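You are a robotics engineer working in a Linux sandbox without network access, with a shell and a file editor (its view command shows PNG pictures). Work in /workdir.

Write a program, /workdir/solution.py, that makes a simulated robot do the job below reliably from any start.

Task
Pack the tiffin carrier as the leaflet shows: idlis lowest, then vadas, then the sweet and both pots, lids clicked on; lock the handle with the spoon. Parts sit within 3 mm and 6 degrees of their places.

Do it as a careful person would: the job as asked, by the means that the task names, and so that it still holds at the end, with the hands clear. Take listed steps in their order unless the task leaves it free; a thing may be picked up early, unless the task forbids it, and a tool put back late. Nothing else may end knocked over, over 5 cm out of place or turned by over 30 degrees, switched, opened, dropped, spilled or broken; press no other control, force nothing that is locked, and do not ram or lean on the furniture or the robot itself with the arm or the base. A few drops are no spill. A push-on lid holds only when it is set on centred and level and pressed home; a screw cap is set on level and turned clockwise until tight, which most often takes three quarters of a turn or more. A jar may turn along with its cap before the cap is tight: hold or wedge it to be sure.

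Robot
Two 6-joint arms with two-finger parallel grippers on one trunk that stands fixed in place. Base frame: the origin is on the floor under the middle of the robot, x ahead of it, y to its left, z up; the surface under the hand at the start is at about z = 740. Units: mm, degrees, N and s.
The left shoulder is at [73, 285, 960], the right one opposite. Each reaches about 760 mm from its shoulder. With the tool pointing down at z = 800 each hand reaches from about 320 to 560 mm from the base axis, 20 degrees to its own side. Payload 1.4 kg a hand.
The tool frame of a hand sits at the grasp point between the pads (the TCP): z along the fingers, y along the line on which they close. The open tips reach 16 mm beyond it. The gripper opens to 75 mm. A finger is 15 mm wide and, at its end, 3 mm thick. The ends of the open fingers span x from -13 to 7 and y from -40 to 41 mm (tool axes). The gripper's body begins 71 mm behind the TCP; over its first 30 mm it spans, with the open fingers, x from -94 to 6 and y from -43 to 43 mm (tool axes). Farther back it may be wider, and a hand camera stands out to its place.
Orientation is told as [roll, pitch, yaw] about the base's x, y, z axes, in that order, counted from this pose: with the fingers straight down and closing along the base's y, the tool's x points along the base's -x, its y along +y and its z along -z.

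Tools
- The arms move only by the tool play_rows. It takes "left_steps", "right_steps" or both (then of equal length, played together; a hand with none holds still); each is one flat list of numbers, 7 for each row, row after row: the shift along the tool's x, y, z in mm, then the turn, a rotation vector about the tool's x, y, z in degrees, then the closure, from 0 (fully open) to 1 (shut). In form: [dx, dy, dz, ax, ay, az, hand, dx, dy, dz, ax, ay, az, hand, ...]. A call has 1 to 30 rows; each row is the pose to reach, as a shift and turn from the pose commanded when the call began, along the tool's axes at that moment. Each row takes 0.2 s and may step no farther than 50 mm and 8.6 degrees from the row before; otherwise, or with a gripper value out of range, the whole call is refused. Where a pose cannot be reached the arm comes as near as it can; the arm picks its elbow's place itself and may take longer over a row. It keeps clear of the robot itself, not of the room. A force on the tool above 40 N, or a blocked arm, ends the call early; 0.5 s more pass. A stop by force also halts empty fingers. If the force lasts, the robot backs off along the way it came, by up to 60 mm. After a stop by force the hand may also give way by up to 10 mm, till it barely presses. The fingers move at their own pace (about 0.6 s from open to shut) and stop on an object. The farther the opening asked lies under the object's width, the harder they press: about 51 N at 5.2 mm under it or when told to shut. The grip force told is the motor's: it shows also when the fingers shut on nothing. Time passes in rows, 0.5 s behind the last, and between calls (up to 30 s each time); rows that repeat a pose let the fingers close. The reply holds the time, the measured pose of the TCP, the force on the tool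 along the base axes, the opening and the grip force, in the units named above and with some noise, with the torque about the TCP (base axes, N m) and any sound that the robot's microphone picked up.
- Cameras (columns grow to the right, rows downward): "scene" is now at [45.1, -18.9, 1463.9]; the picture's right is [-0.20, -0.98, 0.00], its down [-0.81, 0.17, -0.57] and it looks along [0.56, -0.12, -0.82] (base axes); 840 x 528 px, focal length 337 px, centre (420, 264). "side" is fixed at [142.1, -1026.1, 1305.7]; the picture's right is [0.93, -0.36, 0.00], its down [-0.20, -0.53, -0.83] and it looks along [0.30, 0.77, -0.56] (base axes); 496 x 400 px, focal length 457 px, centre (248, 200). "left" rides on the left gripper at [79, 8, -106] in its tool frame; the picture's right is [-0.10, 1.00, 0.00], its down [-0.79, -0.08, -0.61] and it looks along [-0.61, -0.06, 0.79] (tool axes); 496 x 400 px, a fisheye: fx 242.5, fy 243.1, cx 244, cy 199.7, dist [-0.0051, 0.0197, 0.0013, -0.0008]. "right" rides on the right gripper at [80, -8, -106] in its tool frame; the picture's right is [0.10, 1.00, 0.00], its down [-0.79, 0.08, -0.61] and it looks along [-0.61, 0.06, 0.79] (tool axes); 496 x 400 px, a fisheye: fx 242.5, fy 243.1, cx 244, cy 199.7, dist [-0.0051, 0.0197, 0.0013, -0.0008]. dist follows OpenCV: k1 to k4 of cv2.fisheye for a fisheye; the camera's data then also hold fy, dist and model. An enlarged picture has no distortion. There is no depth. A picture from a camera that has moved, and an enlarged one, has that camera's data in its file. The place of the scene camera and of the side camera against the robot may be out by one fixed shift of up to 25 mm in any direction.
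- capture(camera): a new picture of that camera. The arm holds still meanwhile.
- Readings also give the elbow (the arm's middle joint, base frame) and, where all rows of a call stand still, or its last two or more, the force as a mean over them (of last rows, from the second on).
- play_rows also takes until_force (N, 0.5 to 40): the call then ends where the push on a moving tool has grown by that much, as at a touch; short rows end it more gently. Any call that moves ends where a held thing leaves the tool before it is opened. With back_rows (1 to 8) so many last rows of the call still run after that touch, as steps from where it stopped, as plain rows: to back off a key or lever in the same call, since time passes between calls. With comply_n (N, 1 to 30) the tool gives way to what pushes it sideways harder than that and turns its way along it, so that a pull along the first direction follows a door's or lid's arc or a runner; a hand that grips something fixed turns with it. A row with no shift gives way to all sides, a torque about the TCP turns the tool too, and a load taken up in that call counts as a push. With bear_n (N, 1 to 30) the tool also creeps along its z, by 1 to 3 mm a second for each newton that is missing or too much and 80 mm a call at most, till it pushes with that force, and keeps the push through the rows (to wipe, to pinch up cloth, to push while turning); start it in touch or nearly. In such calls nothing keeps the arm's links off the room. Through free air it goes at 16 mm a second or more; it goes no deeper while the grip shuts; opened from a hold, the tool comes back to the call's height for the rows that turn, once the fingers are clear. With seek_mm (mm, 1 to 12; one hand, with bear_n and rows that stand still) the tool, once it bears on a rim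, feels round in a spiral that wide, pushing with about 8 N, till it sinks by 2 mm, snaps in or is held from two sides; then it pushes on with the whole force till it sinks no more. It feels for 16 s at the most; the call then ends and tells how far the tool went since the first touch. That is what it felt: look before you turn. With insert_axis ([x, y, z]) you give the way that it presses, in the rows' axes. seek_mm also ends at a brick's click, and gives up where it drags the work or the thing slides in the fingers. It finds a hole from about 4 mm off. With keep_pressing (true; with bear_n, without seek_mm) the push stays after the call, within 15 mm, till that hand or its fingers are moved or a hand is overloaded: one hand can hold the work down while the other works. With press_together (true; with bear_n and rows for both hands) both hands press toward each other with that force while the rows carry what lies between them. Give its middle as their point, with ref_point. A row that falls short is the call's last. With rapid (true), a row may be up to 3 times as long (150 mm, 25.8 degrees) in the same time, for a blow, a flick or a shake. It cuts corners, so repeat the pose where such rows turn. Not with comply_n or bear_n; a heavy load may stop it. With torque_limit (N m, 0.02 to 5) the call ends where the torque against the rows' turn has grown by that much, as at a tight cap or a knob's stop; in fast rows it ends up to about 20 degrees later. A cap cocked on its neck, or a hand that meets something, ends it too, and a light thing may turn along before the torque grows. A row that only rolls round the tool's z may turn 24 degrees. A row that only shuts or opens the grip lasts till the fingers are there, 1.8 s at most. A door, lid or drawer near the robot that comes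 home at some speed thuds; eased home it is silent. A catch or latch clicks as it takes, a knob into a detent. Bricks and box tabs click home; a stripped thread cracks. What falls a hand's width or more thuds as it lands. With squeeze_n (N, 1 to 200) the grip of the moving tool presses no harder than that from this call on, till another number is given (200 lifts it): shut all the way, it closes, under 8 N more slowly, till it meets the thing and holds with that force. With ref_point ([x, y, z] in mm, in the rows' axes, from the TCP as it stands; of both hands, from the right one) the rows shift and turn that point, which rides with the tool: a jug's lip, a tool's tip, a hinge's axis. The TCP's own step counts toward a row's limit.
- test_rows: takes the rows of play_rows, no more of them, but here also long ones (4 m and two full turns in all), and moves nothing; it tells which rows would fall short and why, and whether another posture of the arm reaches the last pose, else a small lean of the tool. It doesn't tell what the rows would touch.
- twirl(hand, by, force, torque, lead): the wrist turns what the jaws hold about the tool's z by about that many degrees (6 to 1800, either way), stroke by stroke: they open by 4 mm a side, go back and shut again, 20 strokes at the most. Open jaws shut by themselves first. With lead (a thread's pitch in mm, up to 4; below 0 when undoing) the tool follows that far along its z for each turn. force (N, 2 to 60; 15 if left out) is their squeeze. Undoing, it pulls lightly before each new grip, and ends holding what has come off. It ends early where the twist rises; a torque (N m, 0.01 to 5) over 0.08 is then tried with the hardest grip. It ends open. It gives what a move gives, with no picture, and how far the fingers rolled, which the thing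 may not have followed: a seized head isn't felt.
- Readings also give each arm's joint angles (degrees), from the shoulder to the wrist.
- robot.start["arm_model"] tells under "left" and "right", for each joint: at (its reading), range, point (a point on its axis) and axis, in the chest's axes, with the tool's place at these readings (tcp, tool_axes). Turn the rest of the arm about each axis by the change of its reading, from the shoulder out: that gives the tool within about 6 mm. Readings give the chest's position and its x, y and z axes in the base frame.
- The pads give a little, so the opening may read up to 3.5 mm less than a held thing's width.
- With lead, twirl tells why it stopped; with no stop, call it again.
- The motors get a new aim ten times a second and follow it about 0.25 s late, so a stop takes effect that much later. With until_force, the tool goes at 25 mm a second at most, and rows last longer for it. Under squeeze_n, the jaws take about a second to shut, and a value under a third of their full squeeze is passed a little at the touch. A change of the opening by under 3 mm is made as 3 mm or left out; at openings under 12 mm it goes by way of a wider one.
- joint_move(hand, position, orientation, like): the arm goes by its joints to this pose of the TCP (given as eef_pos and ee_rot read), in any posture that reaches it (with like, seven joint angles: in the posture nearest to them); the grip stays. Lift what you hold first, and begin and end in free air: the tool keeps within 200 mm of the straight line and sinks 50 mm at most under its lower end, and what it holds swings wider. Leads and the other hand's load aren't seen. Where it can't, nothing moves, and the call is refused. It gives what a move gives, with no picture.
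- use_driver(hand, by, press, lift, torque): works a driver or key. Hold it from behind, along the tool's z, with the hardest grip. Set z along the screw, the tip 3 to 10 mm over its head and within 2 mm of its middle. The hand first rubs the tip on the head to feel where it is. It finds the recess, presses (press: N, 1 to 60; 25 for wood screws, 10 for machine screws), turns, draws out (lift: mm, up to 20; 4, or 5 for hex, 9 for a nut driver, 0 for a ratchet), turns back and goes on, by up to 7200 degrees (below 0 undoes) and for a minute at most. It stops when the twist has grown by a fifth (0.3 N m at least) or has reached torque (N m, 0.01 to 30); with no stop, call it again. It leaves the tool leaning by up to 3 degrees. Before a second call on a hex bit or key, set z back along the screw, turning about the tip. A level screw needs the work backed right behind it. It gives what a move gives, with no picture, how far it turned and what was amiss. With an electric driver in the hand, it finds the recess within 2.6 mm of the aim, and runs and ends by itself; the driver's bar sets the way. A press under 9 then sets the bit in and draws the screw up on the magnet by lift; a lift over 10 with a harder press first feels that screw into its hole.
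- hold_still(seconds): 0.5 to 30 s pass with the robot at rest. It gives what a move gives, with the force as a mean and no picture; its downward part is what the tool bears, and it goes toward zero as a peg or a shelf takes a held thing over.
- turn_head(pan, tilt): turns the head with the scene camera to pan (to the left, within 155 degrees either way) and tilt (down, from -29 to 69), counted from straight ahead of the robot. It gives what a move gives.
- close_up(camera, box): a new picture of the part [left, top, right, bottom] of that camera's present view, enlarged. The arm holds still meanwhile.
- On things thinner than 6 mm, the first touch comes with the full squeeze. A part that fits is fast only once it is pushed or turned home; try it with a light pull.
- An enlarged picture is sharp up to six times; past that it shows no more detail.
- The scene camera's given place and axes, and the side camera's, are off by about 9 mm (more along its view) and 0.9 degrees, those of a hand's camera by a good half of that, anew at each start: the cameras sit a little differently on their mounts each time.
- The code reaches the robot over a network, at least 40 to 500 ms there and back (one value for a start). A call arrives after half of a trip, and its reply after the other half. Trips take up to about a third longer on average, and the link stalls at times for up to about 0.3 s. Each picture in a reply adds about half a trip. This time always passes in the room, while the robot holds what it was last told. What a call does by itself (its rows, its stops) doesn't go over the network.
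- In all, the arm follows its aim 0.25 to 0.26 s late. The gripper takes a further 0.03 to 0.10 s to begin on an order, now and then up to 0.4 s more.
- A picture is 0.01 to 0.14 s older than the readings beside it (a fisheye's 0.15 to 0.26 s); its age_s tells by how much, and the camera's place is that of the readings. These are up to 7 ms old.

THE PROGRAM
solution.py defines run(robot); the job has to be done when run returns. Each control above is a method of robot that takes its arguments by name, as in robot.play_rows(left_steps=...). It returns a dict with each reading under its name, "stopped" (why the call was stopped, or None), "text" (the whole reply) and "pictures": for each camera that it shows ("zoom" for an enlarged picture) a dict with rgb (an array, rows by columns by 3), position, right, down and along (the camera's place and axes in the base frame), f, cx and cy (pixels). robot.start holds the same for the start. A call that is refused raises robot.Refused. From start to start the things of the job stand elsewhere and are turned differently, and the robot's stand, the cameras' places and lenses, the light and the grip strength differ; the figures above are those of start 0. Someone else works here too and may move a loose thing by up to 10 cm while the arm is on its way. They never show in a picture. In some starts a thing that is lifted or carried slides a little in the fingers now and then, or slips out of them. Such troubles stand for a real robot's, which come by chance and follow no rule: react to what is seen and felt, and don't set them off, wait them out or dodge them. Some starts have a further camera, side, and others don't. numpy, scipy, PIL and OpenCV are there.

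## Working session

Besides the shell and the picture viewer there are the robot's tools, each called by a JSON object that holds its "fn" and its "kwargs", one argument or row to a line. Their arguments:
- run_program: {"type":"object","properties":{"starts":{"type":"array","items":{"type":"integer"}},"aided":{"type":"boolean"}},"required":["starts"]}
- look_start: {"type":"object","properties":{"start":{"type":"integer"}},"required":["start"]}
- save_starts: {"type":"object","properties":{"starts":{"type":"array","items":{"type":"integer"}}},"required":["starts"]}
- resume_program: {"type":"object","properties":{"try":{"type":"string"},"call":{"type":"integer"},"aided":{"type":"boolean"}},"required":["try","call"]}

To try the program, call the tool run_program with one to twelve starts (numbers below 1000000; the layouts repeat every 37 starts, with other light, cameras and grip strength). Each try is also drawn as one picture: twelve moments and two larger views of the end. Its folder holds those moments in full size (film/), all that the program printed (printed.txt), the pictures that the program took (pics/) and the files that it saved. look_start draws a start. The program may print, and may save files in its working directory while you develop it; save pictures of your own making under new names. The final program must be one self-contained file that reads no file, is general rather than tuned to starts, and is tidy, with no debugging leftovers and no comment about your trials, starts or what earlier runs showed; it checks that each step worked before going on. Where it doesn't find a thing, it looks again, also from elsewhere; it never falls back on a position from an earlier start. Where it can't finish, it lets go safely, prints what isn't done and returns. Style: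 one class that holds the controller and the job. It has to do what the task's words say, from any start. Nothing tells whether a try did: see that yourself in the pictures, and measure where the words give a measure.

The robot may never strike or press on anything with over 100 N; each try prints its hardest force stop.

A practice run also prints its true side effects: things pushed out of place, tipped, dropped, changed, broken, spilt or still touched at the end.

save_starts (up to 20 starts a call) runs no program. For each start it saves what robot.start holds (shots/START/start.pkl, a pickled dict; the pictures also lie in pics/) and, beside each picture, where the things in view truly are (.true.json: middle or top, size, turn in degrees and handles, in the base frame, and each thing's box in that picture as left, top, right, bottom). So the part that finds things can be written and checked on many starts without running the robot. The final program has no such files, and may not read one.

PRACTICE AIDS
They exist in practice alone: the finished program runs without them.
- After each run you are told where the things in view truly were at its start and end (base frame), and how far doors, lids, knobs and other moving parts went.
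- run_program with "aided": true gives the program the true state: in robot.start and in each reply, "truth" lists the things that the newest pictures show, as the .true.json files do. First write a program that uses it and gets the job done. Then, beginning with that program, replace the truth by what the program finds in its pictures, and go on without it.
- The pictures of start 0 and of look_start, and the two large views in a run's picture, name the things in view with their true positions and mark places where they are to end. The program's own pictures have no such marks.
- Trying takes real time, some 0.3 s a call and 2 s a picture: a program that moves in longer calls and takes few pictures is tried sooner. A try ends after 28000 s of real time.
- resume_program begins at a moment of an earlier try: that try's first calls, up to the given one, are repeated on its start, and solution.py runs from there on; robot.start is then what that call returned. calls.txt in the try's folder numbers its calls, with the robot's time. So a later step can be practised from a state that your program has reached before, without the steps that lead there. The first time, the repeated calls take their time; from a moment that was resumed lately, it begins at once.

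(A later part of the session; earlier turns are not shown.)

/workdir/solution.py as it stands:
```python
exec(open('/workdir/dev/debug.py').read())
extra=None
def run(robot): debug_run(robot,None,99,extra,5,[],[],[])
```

View /tmp/m.png

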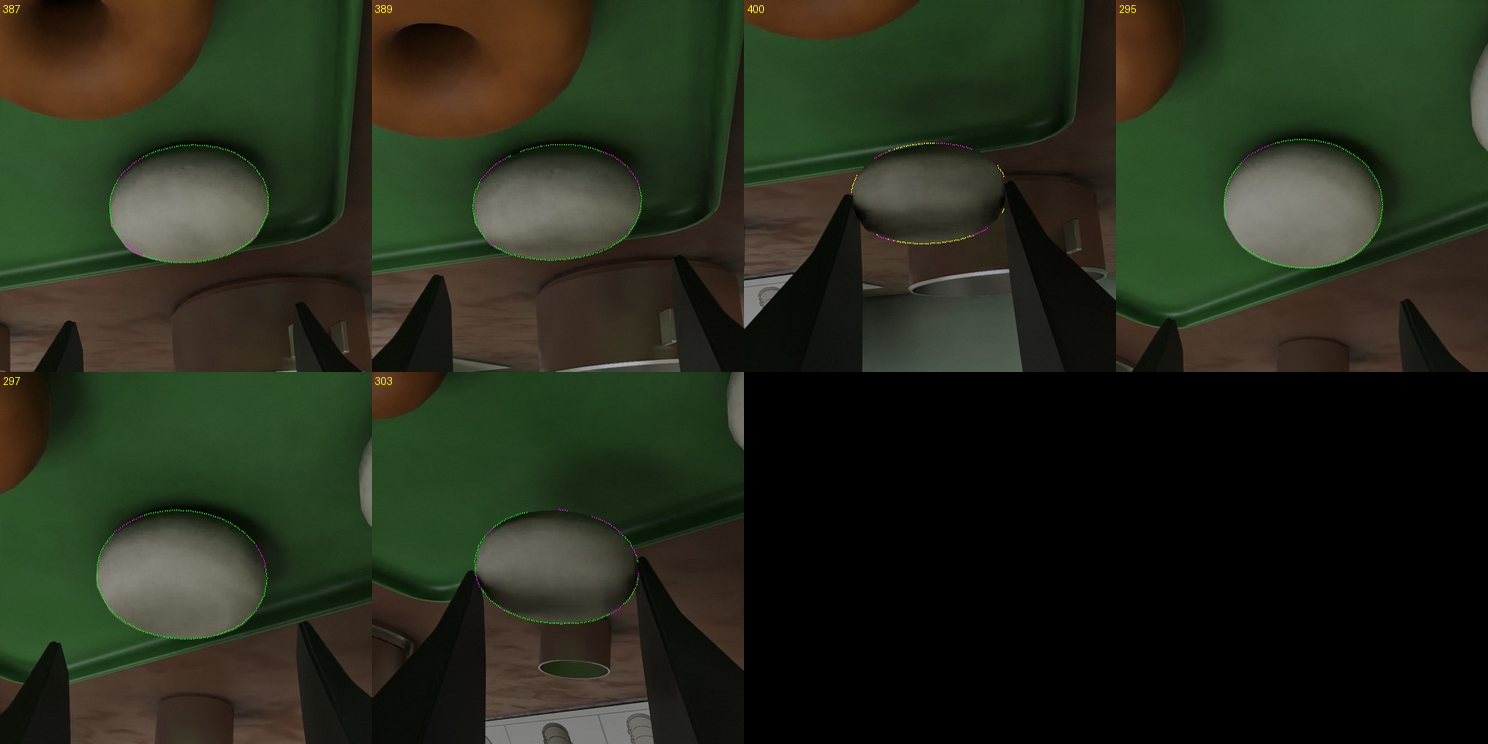

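```bash
cd /workdir; ls; wc -l src/*.py; cat dev/go.py | head -80
```

```text
dev
mont.py
old
pics
runs
shots
solution.py
src
start0
   192 src/a_geometry.py
   142 src/b_shapes.py
   147 src/c_parts.py
   160 src/d_match.py
    98 src/e_survey.py
   124 src/f_world.py
   340 src/g_control.py
   229 src/h_look.py
   315 src/i_carry.py
   642 src/j_job.py
  2389 total
# usage: go.py [RUN K] [until=N] [extra=code file]
import sys,pickle,glob
a=[x for x in sys.argv[1:] if '=' not in x]; kw=dict(x.split('=') for x in sys.argv[1:] if '=' in x)
res=None
if a:
    d=sorted(glob.glob(f'/workdir/runs/{a[0]}*'))[0].split('/')[-1]; res=f'{d}/ck{a[1]}.pkl'
    import re
    for l in open(f'/workdir/runs/{d}/log.txt'):
        m=re.match(r'(STEP %s .*call|END call) (\d+)'%a[1],l)
        if m: print('resume',d,'call',m.group(2)); break
ex=open('/workdir/dev/'+kw['extra']).read() if 'extra' in kw else 'extra=None'
open('/workdir/solution.py','w').write(f"exec(open('/workdir/dev/debug.py').read())\n{ex}\ndef run(robot): debug_run(robot,{res!r},{kw.get('until',99)},extra,{kw.get('tries',5)},[{kw.get('nofood','')}],[{kw.get('foodonly','')}],[{kw.get('nopots','')}])\n")
```

```bash
cd /workdir; cat src/j_job.py
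```

```text
    # ------------------------------------------------------------ the job: frame and tins

    def choose(self, kind):
        """The thing that the present step is about: the nearest one of its kind, and the same on a new attempt."""
        if self.current is None:
            self.current = min(self.loose(kind), key=lambda thing: np.linalg.norm(thing.position - self.frame.position))
        return self.current

    def in_way(self, spaces):
        """How far each thing is from being in the way of the work at the frame's place."""
        (centre, radius), (side, side_radius) = self.keep_free()
        return {thing: min(space(centre)[0] - radius, space(side)[0] - side_radius if thing.shape.height > 26 else self.FREE)
                for thing, space in spaces.items()}

    def spaces(self):
        return {thing: self.view.space([thing], edge=False) for thing in self.things if thing is not self.frame}

    def choose_frame_place(self):
        """Where both arms can work on the frame, with few things in the way."""
        duties = [("left", grip(BACK + [0, 0, height], (2, 13), 90, 30)) for height in (20, 130)]
        duties += [("right", grip(np.array([20, -53, 262]), (-8, -7), 200, 30))]
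        duties += [("right", grip(FRONT_RIGHT + [0, 0, 160], (0, 10), 150, 12))]
        duties += [("right", grip(np.array([x, 0, SPOON_SEAT]), (4, 14), 180, 38)) for x in (75, 230)]
        spaces, edge, options = self.spaces(), self.view.space([]), []
        for x, y, yaw in product(range(350, 511, 10), range(-160, 101, 10), (-12, 0, 12, 24, 34)):
            spot = self.frame_place = pose((x, y, TABLE), yaw=heading([x, y] - SHOULDER["left"][:2]) - 90 + yaw)
            if edge(spot[:3, 3])[0] < 80:
                continue
            gaps = self.in_way(spaces)
            in_way = [thing for thing, gap in gaps.items() if gap < 12]
            if any(not thing.shape.grips or thing.kind in ("idli", "vada") for thing in in_way):
                continue
            margin = min(joint_margin(self.joints(hand, spot @ T)) for hand, T in duties)
            room = min(gap for gap in gaps.values() if gap >= 12)
            if margin > 5 and self.clearance("right", spot @ duties[-1][1], 14, np.zeros((0, 3))) > 20:
                options.append((0.7 * min(margin, 24) + 0.2 * min(room, 40) - 5 * len(in_way) - 0.1 * abs(yaw), spot))
        if not options:
            raise Trouble("no place for the frame within reach of both arms")
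        self.frame_place = max(options, key=lambda option: option[0])[1]

    def set_up_frame(self):
        self.choose_frame_place()
        spot = self.frame_place
        for _ in range(10):
            gaps = self.in_way(self.spaces())
            thing = min((thing for thing in gaps if thing.shape.grips), key=gaps.get)
            if gaps[thing] < 9:
                self.move_aside(thing)
                continue
            hand, turned = self.fetch(self.frame, lambda: spot, 30)
            self.put_on_table(hand, spot @ turned)
            if self.frame_is_set_up():
                return
        raise Trouble("could not set the frame in its place")

    def frame_is_set_up(self):
        """Counts the empty frame's axes like those of its place; returns whether it stands there."""
        if self.frame.pose[:3, 0] @ self.frame_place[:3, 0] < 0:
            self.world.rename(self.frame, pose(yaw=180))
        return strayed(self.frame.pose, self.frame_place) < 10

    def approach(self, hand, goal, watch):
        """Travels toward a pose, and looks before it would enter a tight place."""
        self.travel(hand, goal(), enter=False)
        if self.miss(hand, goal()) > 18:
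            watch()

    def lower(self, hand, place, stages, watch):
        """Leads a load toward its place in stages, lining it up anew at each; returns False if it is held up.

        A stage is how far from the place it lies, along the frame's axes, and how closely it has to be met.
        After the first there is no room for large corrections.
        """
        for i, (offset, within) in enumerate(stages):
            goal = lambda: shifted(self.tool_for(hand, place()), self.frame.pose[:3, :3] @ offset)
            if self.miss(hand, goal()) > 5 and not self.feel(hand, goal()):
                return False
            for _ in range(3):
                self.world.loosen(self.held[hand], [0.3] * 6)
                watch()
                miss = self.miss(hand, goal())
                if i and miss > 8:
                    return False
                self.reach(hand, goal(), within, step=3)
                if miss < within + 2:
                    break
        return True

    def insert(self, hand, place, stages, watch):
        """Leads a load through its stages, anew from above if it is held up."""
        load = self.held[hand]
        for _ in range(3):
            if self.lower(hand, place, stages, watch):
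                return
            self.lift_clear(hand)
            self.nudged()
            self.world.loosen(load, [2] * 6)
            self.look_at_load(hand)
            poses = [shifted(self.tool_for(hand, place()), self.frame.pose[:3, :3] @ offset) for offset, _ in stages]
            if self.room_along(hand, poses + [self.tool_for(hand, place())], self.arms[hand].gap, self.things_skin()) < 1:
                break
        raise Trouble(f"the {load.kind} does not go to its place")

    def seat(self, hand, place, depth=5.0):
        """Sets the load down from just above its place; returns how far above that it came to rest."""
        goal = self.tool_for(hand, place)
        self.glide(hand, raised(goal, -depth), step=1.5)
        self.note("seat", self.arms[hand].position - goal[:3, 3])
        return self.arms[hand].position[2] - goal[2, 3]

    def nudged(self):
        """Allows for the frame having slid a little under a touch."""
        self.world.loosen(self.frame, [1.2, 1.2, 0, 0, 0, 0.8])

    def watcher(self, cameras, things, centre, half):
        """A function that measures things from these cameras round a point of the frame; the first must be seen."""
        def watch():
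            seen = [thing for camera in cameras for thing in self.look(camera, things, moved(self.frame.pose, centre), half)]
            if things[0] not in seen:
                raise Trouble(f"the {things[0].kind} is not where it was")
        return watch

    def leave_on_frame(self, hand, turned, rise, extra):
        """Lets go of a part of the carrier, which from now on goes with the frame."""
        thing = self.held[hand]
        self.release(hand, rise, extra)
        self.world.attach(thing, self.frame)
        self.world.rename(thing, turned)
        self.world.loosen(thing, [1, 1, 2, 1.5, 1.5, 1])
        self.nudged()

    def confirm_seat(self, thing, seen, height):
        """Checks that a part was seen lying level in the middle of the frame at this height."""
        off = to_vector(pose(-height * UP) @ thing.local)
        self.note(thing.kind, "off", off)
        if thing not in seen or np.abs(off[:3]).max() > 2.8 or lean(thing.local) > 2.5:
            raise Trouble(f"the {thing.kind} is not seated")
        self.rest_on(thing, self.frame, height)

    def stack_tin(self, level):
        if not self.tins and not self.frame_is_set_up():
            self.set_up_frame()
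        tin, frame = self.choose("tin"), self.frame
        floor = BASE_FLOOR + level * TIN_PITCH
        over = UPRIGHT_TOP - floor
        upright_grips = [grip for grip in tin.shape.grips if lean(grip) > 147]
        hand, turned = self.fetch(tin, lambda: raised(frame.pose, floor), over + 20, grips=upright_grips)
        place = lambda: raised(frame.pose, floor) @ turned
        aside = 32 * np.sign((turned @ inverse(tin.local))[1, 3])

        def watch():
            if frame not in self.look(hand, [tin, frame] + self.tins[-1:], moved(tin.pose, 10 * UP), 105) and \
                    tin.position[2] > TABLE + UPRIGHT_TOP and not self.look_at("scene", frame):
                raise Trouble("the frame is not where it was")

        # The tin's lower edge goes down beside the uprights' tops, where it cannot catch on them.
        stages = [((0, aside, over + 16), 2), ((0, aside, over - 16), 2), ((0, 0, over - 16), 1.5), ((0, 0, 10), 1.2)]
        self.travel(hand, self.tool_for(hand, frame.pose @ pose((0, aside, floor + over + 18)) @ turned))
        self.insert(hand, place, stages, watch)
        self.seat(hand, place())
        self.leave_on_frame(hand, turned, 50, 14)
        self.confirm_seat(tin, self.inspect(hand, tin, [frame]), floor)
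        self.disregarded |= set(self.contents() if self.tins else ())
        self.tins.append(tin)

    def inspect(self, hand, top, others):
        """Looks down on the topmost part and on other things; returns those that were found."""
        centre = moved(top.pose, 0.5 * top.shape.height * UP)
        azimuth = heading(centre - SHOULDER[hand])
        self.travel(hand, self.viewpoint(hand, centre, [aimed(azimuth, tilt)[:, 2] for tilt in (6, 16, 26)], (180, 220, 260)))
        return self.look(hand, [top] + others, centre, 85)

    # ------------------------------------------------------------ the job: what goes into the tins

    def contents(self):
        return [thing for thing in self.things if thing.parent is self.tins[-1]]

    def set_in(self, thing, support, spot, hands=HANDS):
        """Sets a thing down in the topmost tin, at a spot of that tin or of a pot in it; returns the hand."""
        tin = self.tins[-1]
        over = tin.position[2] + TIN_HEIGHT - moved(support.pose, spot)[2]
        hand, turned = self.fetch(thing, lambda: support.pose @ pose(spot), over + 15, hands)
        place = lambda: support.pose @ pose(spot) @ turned
        watch = self.watcher([hand], [tin, thing] + self.contents(), tin.local[:3, 3] + 45 * UP, 85)
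        # A thing whose place is close to the wall passes the rim a little farther in.
        outward = moved(inverse(self.frame.pose), place()[:3, 3]) * [1, 1, 0]
        inward = -unit(outward) * np.clip(np.linalg.norm(outward) + thing.shape.width / 2 - 50, 0, 3.2)
        self.approach(hand, lambda: raised(self.tool_for(hand, place()), over + 10), watch)
        self.insert(hand, place, [(inward + (over + 10) * UP, 1.3), (inward + 18 * UP, 1.3)], watch)
        self.reach(hand, raised(self.tool_for(hand, place()), 7), 0.7, step=3)
        self.seat(hand, place(), 3.5)
        self.release(hand, over + 8, 4.5)
        self.world.attach(thing, tin)
        self.world.loosen(thing, [1.5, 1.5, 2, 3, 3, 1])
        if support is tin:
            self.rest_on(thing, tin, TIN_FLOOR)
        self.nudged()
        return hand

    def check_tin(self, hand, thing):
        """Measures all that lies in the topmost tin; this thing must be among it."""
        for piece in self.contents():
            self.world.loosen(piece, [1, 1, 0, 0, 0, 0])
        others = [thing] + [piece for piece in self.contents() if piece is not thing]
        if thing not in self.inspect(hand, self.tins[-1], others):
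            self.fallen = hand, thing
            raise Trouble(f"the {thing.kind} does not lie in the tin as it should")

    def fork(self, cake, way, R, lift):
        """The pose in which both fingertips touch a cake, and by how many degrees the way lies within their V."""
        tips, across, rings = FORK @ R.T, np.cross(UP, way), cake.shape.bodies[0][0][::40]
        rise = lift - tips[..., 2].min()
        radii = np.interp(tips[..., 2] + rise, rings[:, 2], rings[:, 0], right=0)
        offsets = np.arange(-16, 16.1, 0.25)
        chords = radii ** 2 - (tips @ across - offsets[:, None, None]) ** 2
        ahead = np.where(chords > 0, tips @ way + np.sqrt(np.abs(chords)), -self.FREE).max(2)
        i = 2 + np.abs(ahead[2:-2, 0] - ahead[2:-2, 1]).argmin()
        slopes = np.arctan(ahead[i + 2] - ahead[i - 2]) / DEG
        T = pose(cake.position - ahead[i].max() * way - offsets[i] * across + rise * UP, R)
        return T, min(slopes.max(), -slopes.min())

    def plan_push(self, cake, aim):
        """The stroke that brings a cake nearest to its aim with room for the hand: way, tool axes and height."""
        points, best = self.things_skin([cake], cake.position), (-20.0, None)
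        for off in (0, 12, -12, 25, -25, 40, -40, 55, -55):
            way, length = along(heading(aim) + off), np.linalg.norm(aim) * np.cos(off * DEG)
            cost = 0.25 * abs(off)
            for yaw, tilt, side, lift in product((0, 8, -8, 16, -16), (30, 36, 42, 47), (0, 6, -6, 12, -12, 17, -17), (10, 13)):
                R = aimed(heading(-way) + yaw, tilt, side)
                if cost > 8 - best[0] or joint_margin(self.joints("left", pose(cake.position, R))) < 2:
                    continue
                T, within = self.fork(cake, way, R, lift)
                bonus = 0.25 * min(within - 10, 0) - cost
                if within > 3:
                    stroke = [shifted(T, way * length), shifted(T, -3 * way), raised(T, 25), raised(T, 55)]
                    room = self.room_along("left", stroke, FORK_GAP, points, floor=max(best[0] - bonus, 1.5))
                    if room > max(best[0] - bonus, 1.5):
                        best = min(room, 8) + bonus, (way, R, lift)
        self.note("push", aim, best[0], *([heading(best[1][0]) - heading(aim), to_polar(pose(cake.position, best[1][1]))[4:],
                                          heading(-best[1][1][:, 0]) - heading(-best[1][0])] if best[1] else []))
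        return best[1]

    def push(self, cake, spot, allowance):
        """Slides a cake toward a spot of its tin with the two left fingertips, which are led by an allowance.

        Returns how far the cake ends from where they should have brought it, or None if there is no room.
        """
        hand, arm, tin = "left", self.arms["left"], self.tins[-1]
        aim = lambda: (moved(tin.pose, spot) - cake.position) * [1, 1, 0]
        plan = self.plan_push(cake, aim())
        if plan is None:
            return None
        way, R, lift = plan
        touch = lambda: shifted(self.fork(cake, way, R, lift)[0], -tin.pose[:3, :3] @ allowance)
        start = lambda height: raised(shifted(touch(), -3.5 * way), height)
        watch = self.watcher([hand], [tin, cake], tin.local[:3, 3] + 40 * UP, 85)
        self.set_gap(hand, FORK_GAP, squeeze_n=200)
        self.approach(hand, partial(start, 50), watch)
        for height in (50, 18):
            if not self.feel(hand, start(height)):
                raise Trouble(f"something is in the way of the fingers beside the {cake.kind}")
            watch()
        self.reach(hand, start(18), 1.5)
        self.reach(hand, start(0), 0.8, step=3)
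        first, stroke = touch(), aim() if abs(wrap(heading(aim()) - heading(way))) < 10 else way * (aim() @ way)
        end = command = shifted(first, stroke - 0.3 * way)
        for _ in range(4):
            self.glide(hand, command, step=1.5)
            short = (end[:3, 3] - arm.position) * [1, 1, 0.5]
< truncated lines 271-359 >
....
        """
        cake, tin, allowance = self.choose(kind), self.tins[-1], np.zeros(3)
        before = spot + [-1.6 * np.sign(spot[0]), 7, 0]
        self.check_tin("left" if cake.parent is tin else self.set_in(cake, tin, start, ["left"]), cake)
        for attempt in range(9):
            self.note(kind, "off", self.off(cake, spot), allowance)
            distance = np.linalg.norm(self.off(cake, spot))
            if distance < 1.4 + 0.15 * attempt:
                return
            error = self.push(cake, before if distance > 12 else spot, allowance)
            if error is not None:
                allowance = np.clip(allowance + (0.3 if distance > 12 else 0.65) * error, -2.5, 2.5)
            elif distance < 2.5:
                return
            else:
                self.drag(cake, spot, ["left"])
        raise Trouble(f"the {kind} is not at its place")

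    def put_in(self, kind, spot, hands=HANDS):
        """Sets a piece at its spot of the topmost tin, and anew as long as it lies off that."""
        piece, tin, allowance = self.choose(kind), self.tins[-1], 0.025 * spot * [1, 1, 0]
        for attempt in range(5):
            placed = attempt or piece.parent is not tin
            self.check_tin(self.set_in(piece, tin, spot - allowance, hands) if placed else hands[0], piece)
            off = self.off(piece, spot)
            self.note(kind, "off", off)
            if np.linalg.norm(off) < 1.7 + 0.25 * attempt:
                return
            allowance = np.clip(allowance + 0.5 * off * bool(placed), -2, 2)
        raise Trouble(f"the {kind} is not at its place")

    def press(self, cap):
        """Presses a pot's lid straight down with the shut fingers, till it snaps or the push is too hard."""
        hand, touch = self.touch_top(cap, np.zeros(3), HANDS)
        arm, command = self.arms[hand], raised(touch, -3)
        self.glide(hand, command, step=1.5)
        start, rest = arm.position, np.array(self.reply[hand + "_wrist_force"]) * [0.5, 0.5, 0]
        for _ in range(18):
            force = self.reply[hand + "_wrist_force"] - rest
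            self.note("press", arm.position - touch[:3, 3], command[:3, 3] - touch[:3, 3], force)
            if self.snapped or force[2] > 31:
                break
            command = shifted(command, np.r_[np.clip(0.6 * (force + start - arm.position)[:2], -3, 3), -4.5])
            self.play(hand, [command] * 2)
        self.lift_off(hand, command)
        self.world.loosen(cap, [1.5, 1.5, 3, 2, 2, 0])
        return hand

    def cap_pot(self, spot):
        cap, tin = self.choose("cap"), self.tins[-1]
        pot = min((thing for thing in self.things if thing.kind == "pot"),
                  key=lambda pot: np.linalg.norm(pot.position - moved(tin.pose, spot)))
        for _ in range(3):
            if pot.parent is cap:
                break
            self.snapped = False
            self.check_tin(self.set_in(cap, pot, (CAP_SEAT + 2) * UP), cap)
            self.note("cap on pot", to_vector(inverse(pot.pose) @ cap.pose))
            hand = self.press(cap)
            if self.snapped:
                self.rest_on(cap, tin, TIN_FLOOR + CAP_SEAT)
                self.world.put(pot, pose(-CAP_SEAT * UP), np.full(6, 0.1), cap)
            self.check_tin(hand, cap)
        if pot.parent is not cap:
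            raise Trouble("a pot's lid does not click on")
        self.drag_home(cap, spot)

    # ------------------------------------------------------------ the job: closing the carrier

    def put_lid(self):
        """The lid only just fits between the uprights: it goes down beside them and slides in."""
        lid, frame = self.choose("lid"), self.frame
        over = UPRIGHT_TOP - LID_SEAT
        hand, turned = self.fetch(lid, lambda: raised(frame.pose, LID_SEAT), over + 15)
        place = lambda: raised(frame.pose, LID_SEAT) @ turned
        aside = 30 * np.sign(moved(inverse(frame.pose), SHOULDER[hand])[1])
        watch = self.watcher([hand, "scene"], [frame, self.tins[-1], lid], (LID_SEAT + 25) * UP, 100)
        self.travel(hand, self.tool_for(hand, frame.pose @ pose((0, aside, UPRIGHT_TOP + 15)) @ turned))
        self.insert(hand, place, [((0, aside, over + 12), 1.5), ((0, aside, 18), 1.0), ((0, 0, 14), 0.7)], watch)
        self.seat(hand, place())
        self.leave_on_frame(hand, pose(), 45, 12)
        self.confirm_seat(lid, self.inspect(hand, lid, [frame]), LID_SEAT)
        self.disregarded |= set(self.contents())

    def watch_from_side(self, busy):
        """Sets the left camera where it sees the near upright's top from the side, clear of the right hand's poses."""
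        centre = moved(self.frame.pose, [UPRIGHT_X - 15, 0, SPOON_SEAT])
        ways = [self.frame.pose[:3, :3] @ aimed(yaw, tilt)[:, 2] for yaw in (90, 75) for tilt in (52, 62)]
        avoid = np.vstack([moved(T, GRIPPER_SKIN) for T in busy])
        self.travel("left", self.viewpoint("left", centre, ways, (200, 240, 280), avoid))

    def wiggle_down(self, hand, touch):
        """Works the handle's slots over the uprights' tops, which they meet at this pose; returns whether it sank."""
        across = self.frame.pose[:3, 0]
        for swings in ([0, 0, 0], [2, -2, 3, -3, 4, -4, 0]):
            self.play(hand, [raised(shifted(touch, swing * across), -min(2 + 2.5 * i, 7)) for i, swing in enumerate(swings)])
            self.note("wiggle", self.arms[hand].position - touch[:3, 3], self.reply[hand + "_wrist_force"])
            if self.arms[hand].position[2] < touch[2, 3] - 4.5:
                return True
        return False

    def put_handle(self):
        handle, frame = self.choose("handle"), self.frame
        over = UPRIGHT_TOP - HANDLE_SEAT
        hand, turned = self.fetch(handle, lambda: raised(frame.pose, HANDLE_SEAT), over + 15, ("right",))
        place = lambda: raised(frame.pose, HANDLE_SEAT) @ turned
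        self.travel(hand, raised(self.tool_for(hand, place()), over + 15))
        self.watch_from_side([self.tool_for(hand, place())])
        watch = self.watcher([hand, "left"], [frame, handle], [20, 0, UPRIGHT_TOP - 10], 100)
        for _ in range(4):
            self.insert(hand, place, [((over + 10) * UP, 1.2), ((over + 3) * UP, 0.5)], watch)
            if self.wiggle_down(hand, raised(self.tool_for(hand, place()), over)):
                break
            self.lift_clear(hand)
            self.nudged()
            self.world.loosen(handle, [2] * 6)
        else:
            raise Trouble("the handle does not go over the uprights")
        self.insert(hand, place, [(7 * UP, 1.5)], watch)
        self.seat(hand, place())
        self.leave_on_frame(hand, turned, 40, 14)
        centre = moved(frame.pose, HANDLE_SEAT * UP)
        self.confirm_seat(handle, self.look("left", [frame, handle], centre, 100) + self.look(hand, [frame, handle]), HANDLE_SEAT)

    def spoon_at(self, tip, rise=0.0):
        """The spoon's pose on its way through the uprights, by the place of its tip along the frame."""
        return self.frame.pose @ pose((tip + SPOON_TIP, 0, SPOON_SEAT + rise), yaw=180)

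    def thread_spoon(self):
        """Takes the spoon by its neck and threads it through both uprights, as far as the fingers let it."""
        spoon, frame, hand = self.choose("spoon"), self.frame, "right"
        neck = [grip(np.array([SPOON_NECK + 8, 0, 3]), (4.5, 13.5), 0, tilt) for tilt in (34, 38)]
        self.fetch(spoon, lambda: self.spoon_at(UPRIGHT_X + 20), 20, (hand,), neck)
        self.travel(hand, self.tool_for(hand, self.spoon_at(UPRIGHT_X + 22, 8)))
        self.watch_from_side([self.tool_for(hand, self.spoon_at(tip)) for tip in (-70, 0, 80)])
        # Each stop lies just before or just behind something that the tip has to pass.
        stops = ((UPRIGHT_X + 16, 3), (UPRIGHT_X + 5, 1.2), (UPRIGHT_X - 8, 1.2), (34, 1), (-34, 1), (-UPRIGHT_X + 7, 1), (-UPRIGHT_X - 7, 1))
        for tip, rise in stops:
            watch = self.watcher(["left", "scene"], [frame, spoon], [(tip + UPRIGHT_X) / 2 + 15, 0, SPOON_SEAT - 10], 125)
            before = frame.position
            if not self.lower(hand, partial(self.spoon_at, tip), [(rise * UP, 0.6)], watch):
                raise Trouble("the spoon does not go through the uprights")
            self.note("spoon", to_vector(inverse(self.spoon_at(tip)) @ spoon.pose), frame.position - before)
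        self.leave_on_frame(hand, pose(), 30, 10)

    def push_spoon_home(self):
        spoon, hand = next(thing for thing in self.things if thing.kind == "spoon"), "right"
        bowl = lambda: spoon.pose @ grip(np.array([-75, 0, 4]), (1, 9), 0, 36)
        watch = self.watcher(["left", "scene"], [spoon, self.frame], [40, 0, SPOON_SEAT - 10], 125)
        for _ in range(4):
            self.world.loosen(spoon, [1.5, 0.5, 0.5, 1, 0.5, 0.5])
            watch()
            short = spoon.local[0, 3] - SPOON_HOME
            self.note("spoon", to_vector(inverse(self.spoon_at(SPOON_HOME - SPOON_TIP)) @ spoon.pose))
            if abs(short) < 1.3:
                return
            self.set_gap(hand, 44)
            self.reach(hand, raised(bowl(), 25), 1.5)
            self.reach(hand, bowl(), 0.7, step=4)
            self.set_gap(hand, 0, squeeze_n=12)
            end = shifted(self.arms[hand].pose, -short * self.frame.pose[:3, 0])
            self.reach(hand, end, 0.6, step=1.5)
            self.set_gap(hand, 44)
            self.glide(hand, raised(end, 30))
            self.world.rename(spoon, pose((short, 0, 0)))
            self.nudged()
        raise Trouble("the spoon is not pushed home")

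    # ------------------------------------------------------------ the job as a whole

    def note(self, *words):
        pass

    def get_ready(self):
        for hand in HANDS:
            self.park(hand)
        self.find_all()

    def steps(self):
        """The job in the leaflet's order: what each step is called, and the step."""
        steps = [("finding the parts", self.get_ready),
                 ("checking the hands", lambda: [self.calibrate(hand) for hand in HANDS]),
                 ("the frame", self.set_up_frame)]
        for level, kind in enumerate(("idli", "vada")):
            steps += [(f"the tin for the {kind}s", partial(self.stack_tin, level)),
                      (f"the first {kind}", partial(self.put_cake, kind, FRONT_LEFT, np.array([-13, 12, TIN_FLOOR]))),
                      (f"the second {kind}", partial(self.put_cake, kind, FRONT_RIGHT, np.array([14.5, 15.5, TIN_FLOOR]))),
                      (f"the third {kind}", partial(self.put_in, kind, BACK, ["left"]))]
        return steps + [
            ("the top tin", partial(self.stack_tin, 2)),
            ("the sweet", partial(self.put_in, "laddoo", BACK)),
            ("the first pot", partial(self.put_in, "pot", FRONT_LEFT)),
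            ("the second pot", partial(self.put_in, "pot", FRONT_RIGHT)),
            ("the first pot's lid", partial(self.cap_pot, FRONT_LEFT)),
            ("the second pot's lid", partial(self.cap_pot, FRONT_RIGHT)),
            ("the carrier's lid", self.put_lid),
            ("the handle", self.put_handle),
            ("threading the spoon", self.thread_spoon),
            ("pushing the spoon home", self.push_spoon_home),
            ("clearing the hands", lambda: [self.park(hand) for hand in HANDS[::-1]])]

    def empty_hand(self, hand):
        """Draws a hand up from where it works and puts its load, if it has one, on a free spot of the table."""
        thing = self.held[hand]
        if self.arms[hand].position[2] < TABLE + 240:
            self.lift_clear(hand)
        if thing is not None:
            self.make_way(hand)
            holding = lambda grip: [SimpleNamespace(hand=hand, grip=grip, take_room=self.FREE)]
            level = self.way_to_table(thing, holding(inverse(thing.local)))
            way = level or self.way_to_table(thing, holding(self.grips[hand]))
            if way is None:
                raise Trouble(f"no free spot for the {thing.kind}")
            place = way.place
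            if not level:
                # It has swung round in the fingers too far to be set down level.
                place = place @ self.grips[hand] @ thing.local
                place = raised(place, max(TABLE + 2 - moved(place, thing.shape.skin)[:, 2].min(), 2))
            self.put_on_table(hand, place)

    def find_fallen(self):
        """Looks for a thing that got away: in the topmost tin if it was over that, else on the table."""
        hand, thing = self.fallen
        if self.tins and np.linalg.norm((thing.position - self.frame.position)[:2]) < 70:
            top = self.tins[-1]
            spot = moved(inverse(top.pose), thing.position) * [1, 1, 0]
            heights = {"tin": [TIN_PITCH], "lid": [TIN_PITCH], "handle": [HANDLE_SEAT - top.local[2, 3]], "spoon": []}
            for height in heights.get(thing.kind, [TIN_FLOOR, TIN_FLOOR + 20]):
                yaw = heading((inverse(top.pose) @ thing.pose)[:, 0])
                self.world.put(thing, pose(spot + height * UP, yaw=yaw), [12, 12, 5, 6, 6, 5], top)
                if thing in self.inspect(hand, top, [thing]):
                    self.world.attach(thing, top if thing.shape.radius < 50 else self.frame)
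                    self.fallen = None
                    return
        self.world.attach(thing, None)
        self.find_again(thing)
        self.fallen = None

    def recover(self):
        """Gets both hands empty and clear, and finds out anew where things are."""
        for hand in HANDS:
            self.empty_hand(hand)
        if self.tins:
            self.find_stack()
        if self.fallen:
            self.find_fallen()
        if self.frame:
            self.survey([kind for kind, shape in SHAPES.items() if shape.grips and self.loose(kind)
                         and not (self.tins and kind == "frame")])

    def attempt(self, name, step):
        """Does a step, anew if it goes wrong; returns whether it is done."""
        self.current = None
        for tries in range(self.TRIES):
            try:
                if tries:
                    self.recover()
                step()
                return True
            except (Trouble, self.robot.Refused) as trouble:
                print(f"{name}: {trouble}")
        return False

    def give_up(self):
        for hand in HANDS:
            for move in (self.empty_hand, self.park):
                try:
                    move(hand)
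                except (Trouble, self.robot.Refused) as trouble:
                    print(f"clearing the {hand} hand: {trouble}")

    def pack(self):
        steps = self.steps()
        for done, (name, step) in enumerate(steps):
            if not self.attempt(name, step):
                self.give_up()
                print("Not done: " + ", ".join(name for name, _ in steps[done:]))
                return
        print("The tiffin carrier is packed and locked.")


def run(robot):
    TiffinPacker(robot).pack()
```

```bash
cd /workdir; sed -n 268,362p src/j_job.py
```

```text
        for _ in range(4):
            self.glide(hand, command, step=1.5)
            short = (end[:3, 3] - arm.position) * [1, 1, 0.5]
            if np.linalg.norm(short[:2]) < 0.5 or short @ way < -0.2:
                break
            command = shifted(command, 0.8 * np.clip(short, -2, 2))
        went = (arm.position - first[:3, 3]) * [1, 1, 0]
        self.note("pushed", went - stroke, self.reply["left_wrist_force"])
        self.play(hand, [raised(shifted(end, -back * way), height) for back, height in (
            (2, 0), (4, 1), (5, 4), (5, 9), (5, 16), (5, 26), (5, 38), (5, 50))])
        return self.check_slide(hand, cake, went)

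    def check_slide(self, hand, piece, way):
        """Measures a piece that was to slide this way; returns how far it lies from there."""
        self.world.rename(piece, pose(inverse(piece.pose)[:3, :3] @ way))
        self.world.loosen(piece, np.array([1, 1, 0, 0, 0, 0]) * (1.5 + 0.07 * np.linalg.norm(way)))
        self.nudged()
        expected = piece.local[:3, 3].copy()
        self.check_tin(hand, piece)
        self.note("slide error", self.off(piece, expected))
        return self.off(piece, expected)

    def touch_top(self, piece, stroke, hands):
        """Brings shut fingers just over a piece, where they have room for a stroke; returns the hand and its pose on it."""
        tin, points = self.tins[-1], self.things_skin([piece], piece.position)
        touch = lambda *way: grip(piece.position + piece.shape.height * UP, FINGERTIP, *way)
        best = (-self.FREE, 0, None, None)

        def improved(hand, way):
            T, cost = touch(*way), 0.06 * np.abs(way[1:]).sum()
            poses = [shifted(T, stroke - 3 * UP), raised(T, -3), shifted(T, stroke + 40 * UP), raised(T, 40)]
            room = min(self.room_along(hand, poses, 0, points, floor=max(best[0] + cost, -1)), 10)
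            return (room - cost, room, hand, way) if room > max(best[0] + cost, -1) else best

        for hand, *way in product(hands, range(0, 360, 15), (0, 8, 16, 24, 32), (0, 11, -11, 20, -20)):
            best = improved(hand, np.array(way, float))
        for scale, step in product((1, 1, 0.5) if best[2] else (), product((-6, 0, 6), (-4, 0, 4), (-3, 0, 3))):
            best = improved(best[2], best[3] + scale * np.array(step))
        _, room, hand, way = best
        if room < 1.5:
            raise Trouble(f"no room for the fingers on the {piece.kind}")
        self.note("touch", hand, room, way)
        self.make_way(hand)
        self.set_gap(hand, 0, squeeze_n=30)
        self.travel(hand, raised(touch(*way), 45))
        self.watcher([hand], [tin, piece], tin.local[:3, 3] + 45 * UP, 85)()
        if self.reach(hand, raised(touch(*way), 5), 1.0) > 4:
            raise Trouble(f"something is in the way of the fingers over the {piece.kind}")
        return hand, touch(*way)

    def lift_off(self, hand, command):
        """Takes the push off the fingers and draws them up from where they are."""
        here = self.arms[hand].pose
        self.play(hand, [blend(command, here, share) for share in (0.3, 0.6, 0.8, 1)] + [raised(here, up) for up in (3, 8, 16, 28, 45)])
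        self.nudged()

    def drag(self, piece, spot, hands=HANDS):
        """Slides a piece to a spot of its tin under a light touch of the shut fingers."""
        aim = lambda: (moved(self.tins[-1].pose, spot) - piece.position) * [1, 1, 0]
        hand, touch = self.touch_top(piece, aim(), hands)
        arm, stroke, command = self.arms[hand], aim(), raised(touch, -self.LIGHT)
        self.glide(hand, command, step=1.5)
        start, onward = arm.position, stroke
        self.note("touched", start - touch[:3, 3], self.reply[hand + "_wrist_force"])
        for _ in range(5):
            shares = np.linspace(0, 1, 2 + int(np.linalg.norm(onward) / 1.5))[1:]
            self.play(hand, [shifted(command, share * onward) for share in shares])
            command, short = shifted(command, onward), (start + stroke - arm.position) * [1, 1, 0]
            self.note("dragged", stroke, short, arm.position[2] - touch[2, 3], self.reply[hand + "_wrist_force"])
            if np.linalg.norm(short) < 0.5:
                break
            onward = np.clip(0.9 * short, -3, 3)
        went = (arm.position - start) * [1, 1, 0]
        self.lift_off(hand, command)
        self.check_slide(hand, piece, went)

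    def off(self, piece, spot):
        """How far a piece lies beside its spot."""
        return (piece.local[:3, 3] - spot) * [1, 1, 0]

    def drag_home(self, piece, spot, hands=HANDS):
        for attempt in range(7):
            self.note(piece.kind, "off", self.off(piece, spot))
            if np.linalg.norm(self.off(piece, spot)) < 1.4 + 0.15 * attempt:
                return
            self.drag(piece, spot, hands)
        raise Trouble(f"the {piece.kind} is not at its place")

    def put_cake(self, kind, spot, start):
        """Beside the front spots the fingers have no room round a cake: it is set down at start and pushed on.

        It cannot be pushed back from the wall, so the long push stops short of the spot.
        """
        cake, tin, allowance = self.choose(kind), self.tins[-1], np.zeros(3)
        before = spot + [-1.6 * np.sign(spot[0]), 7, 0]
```

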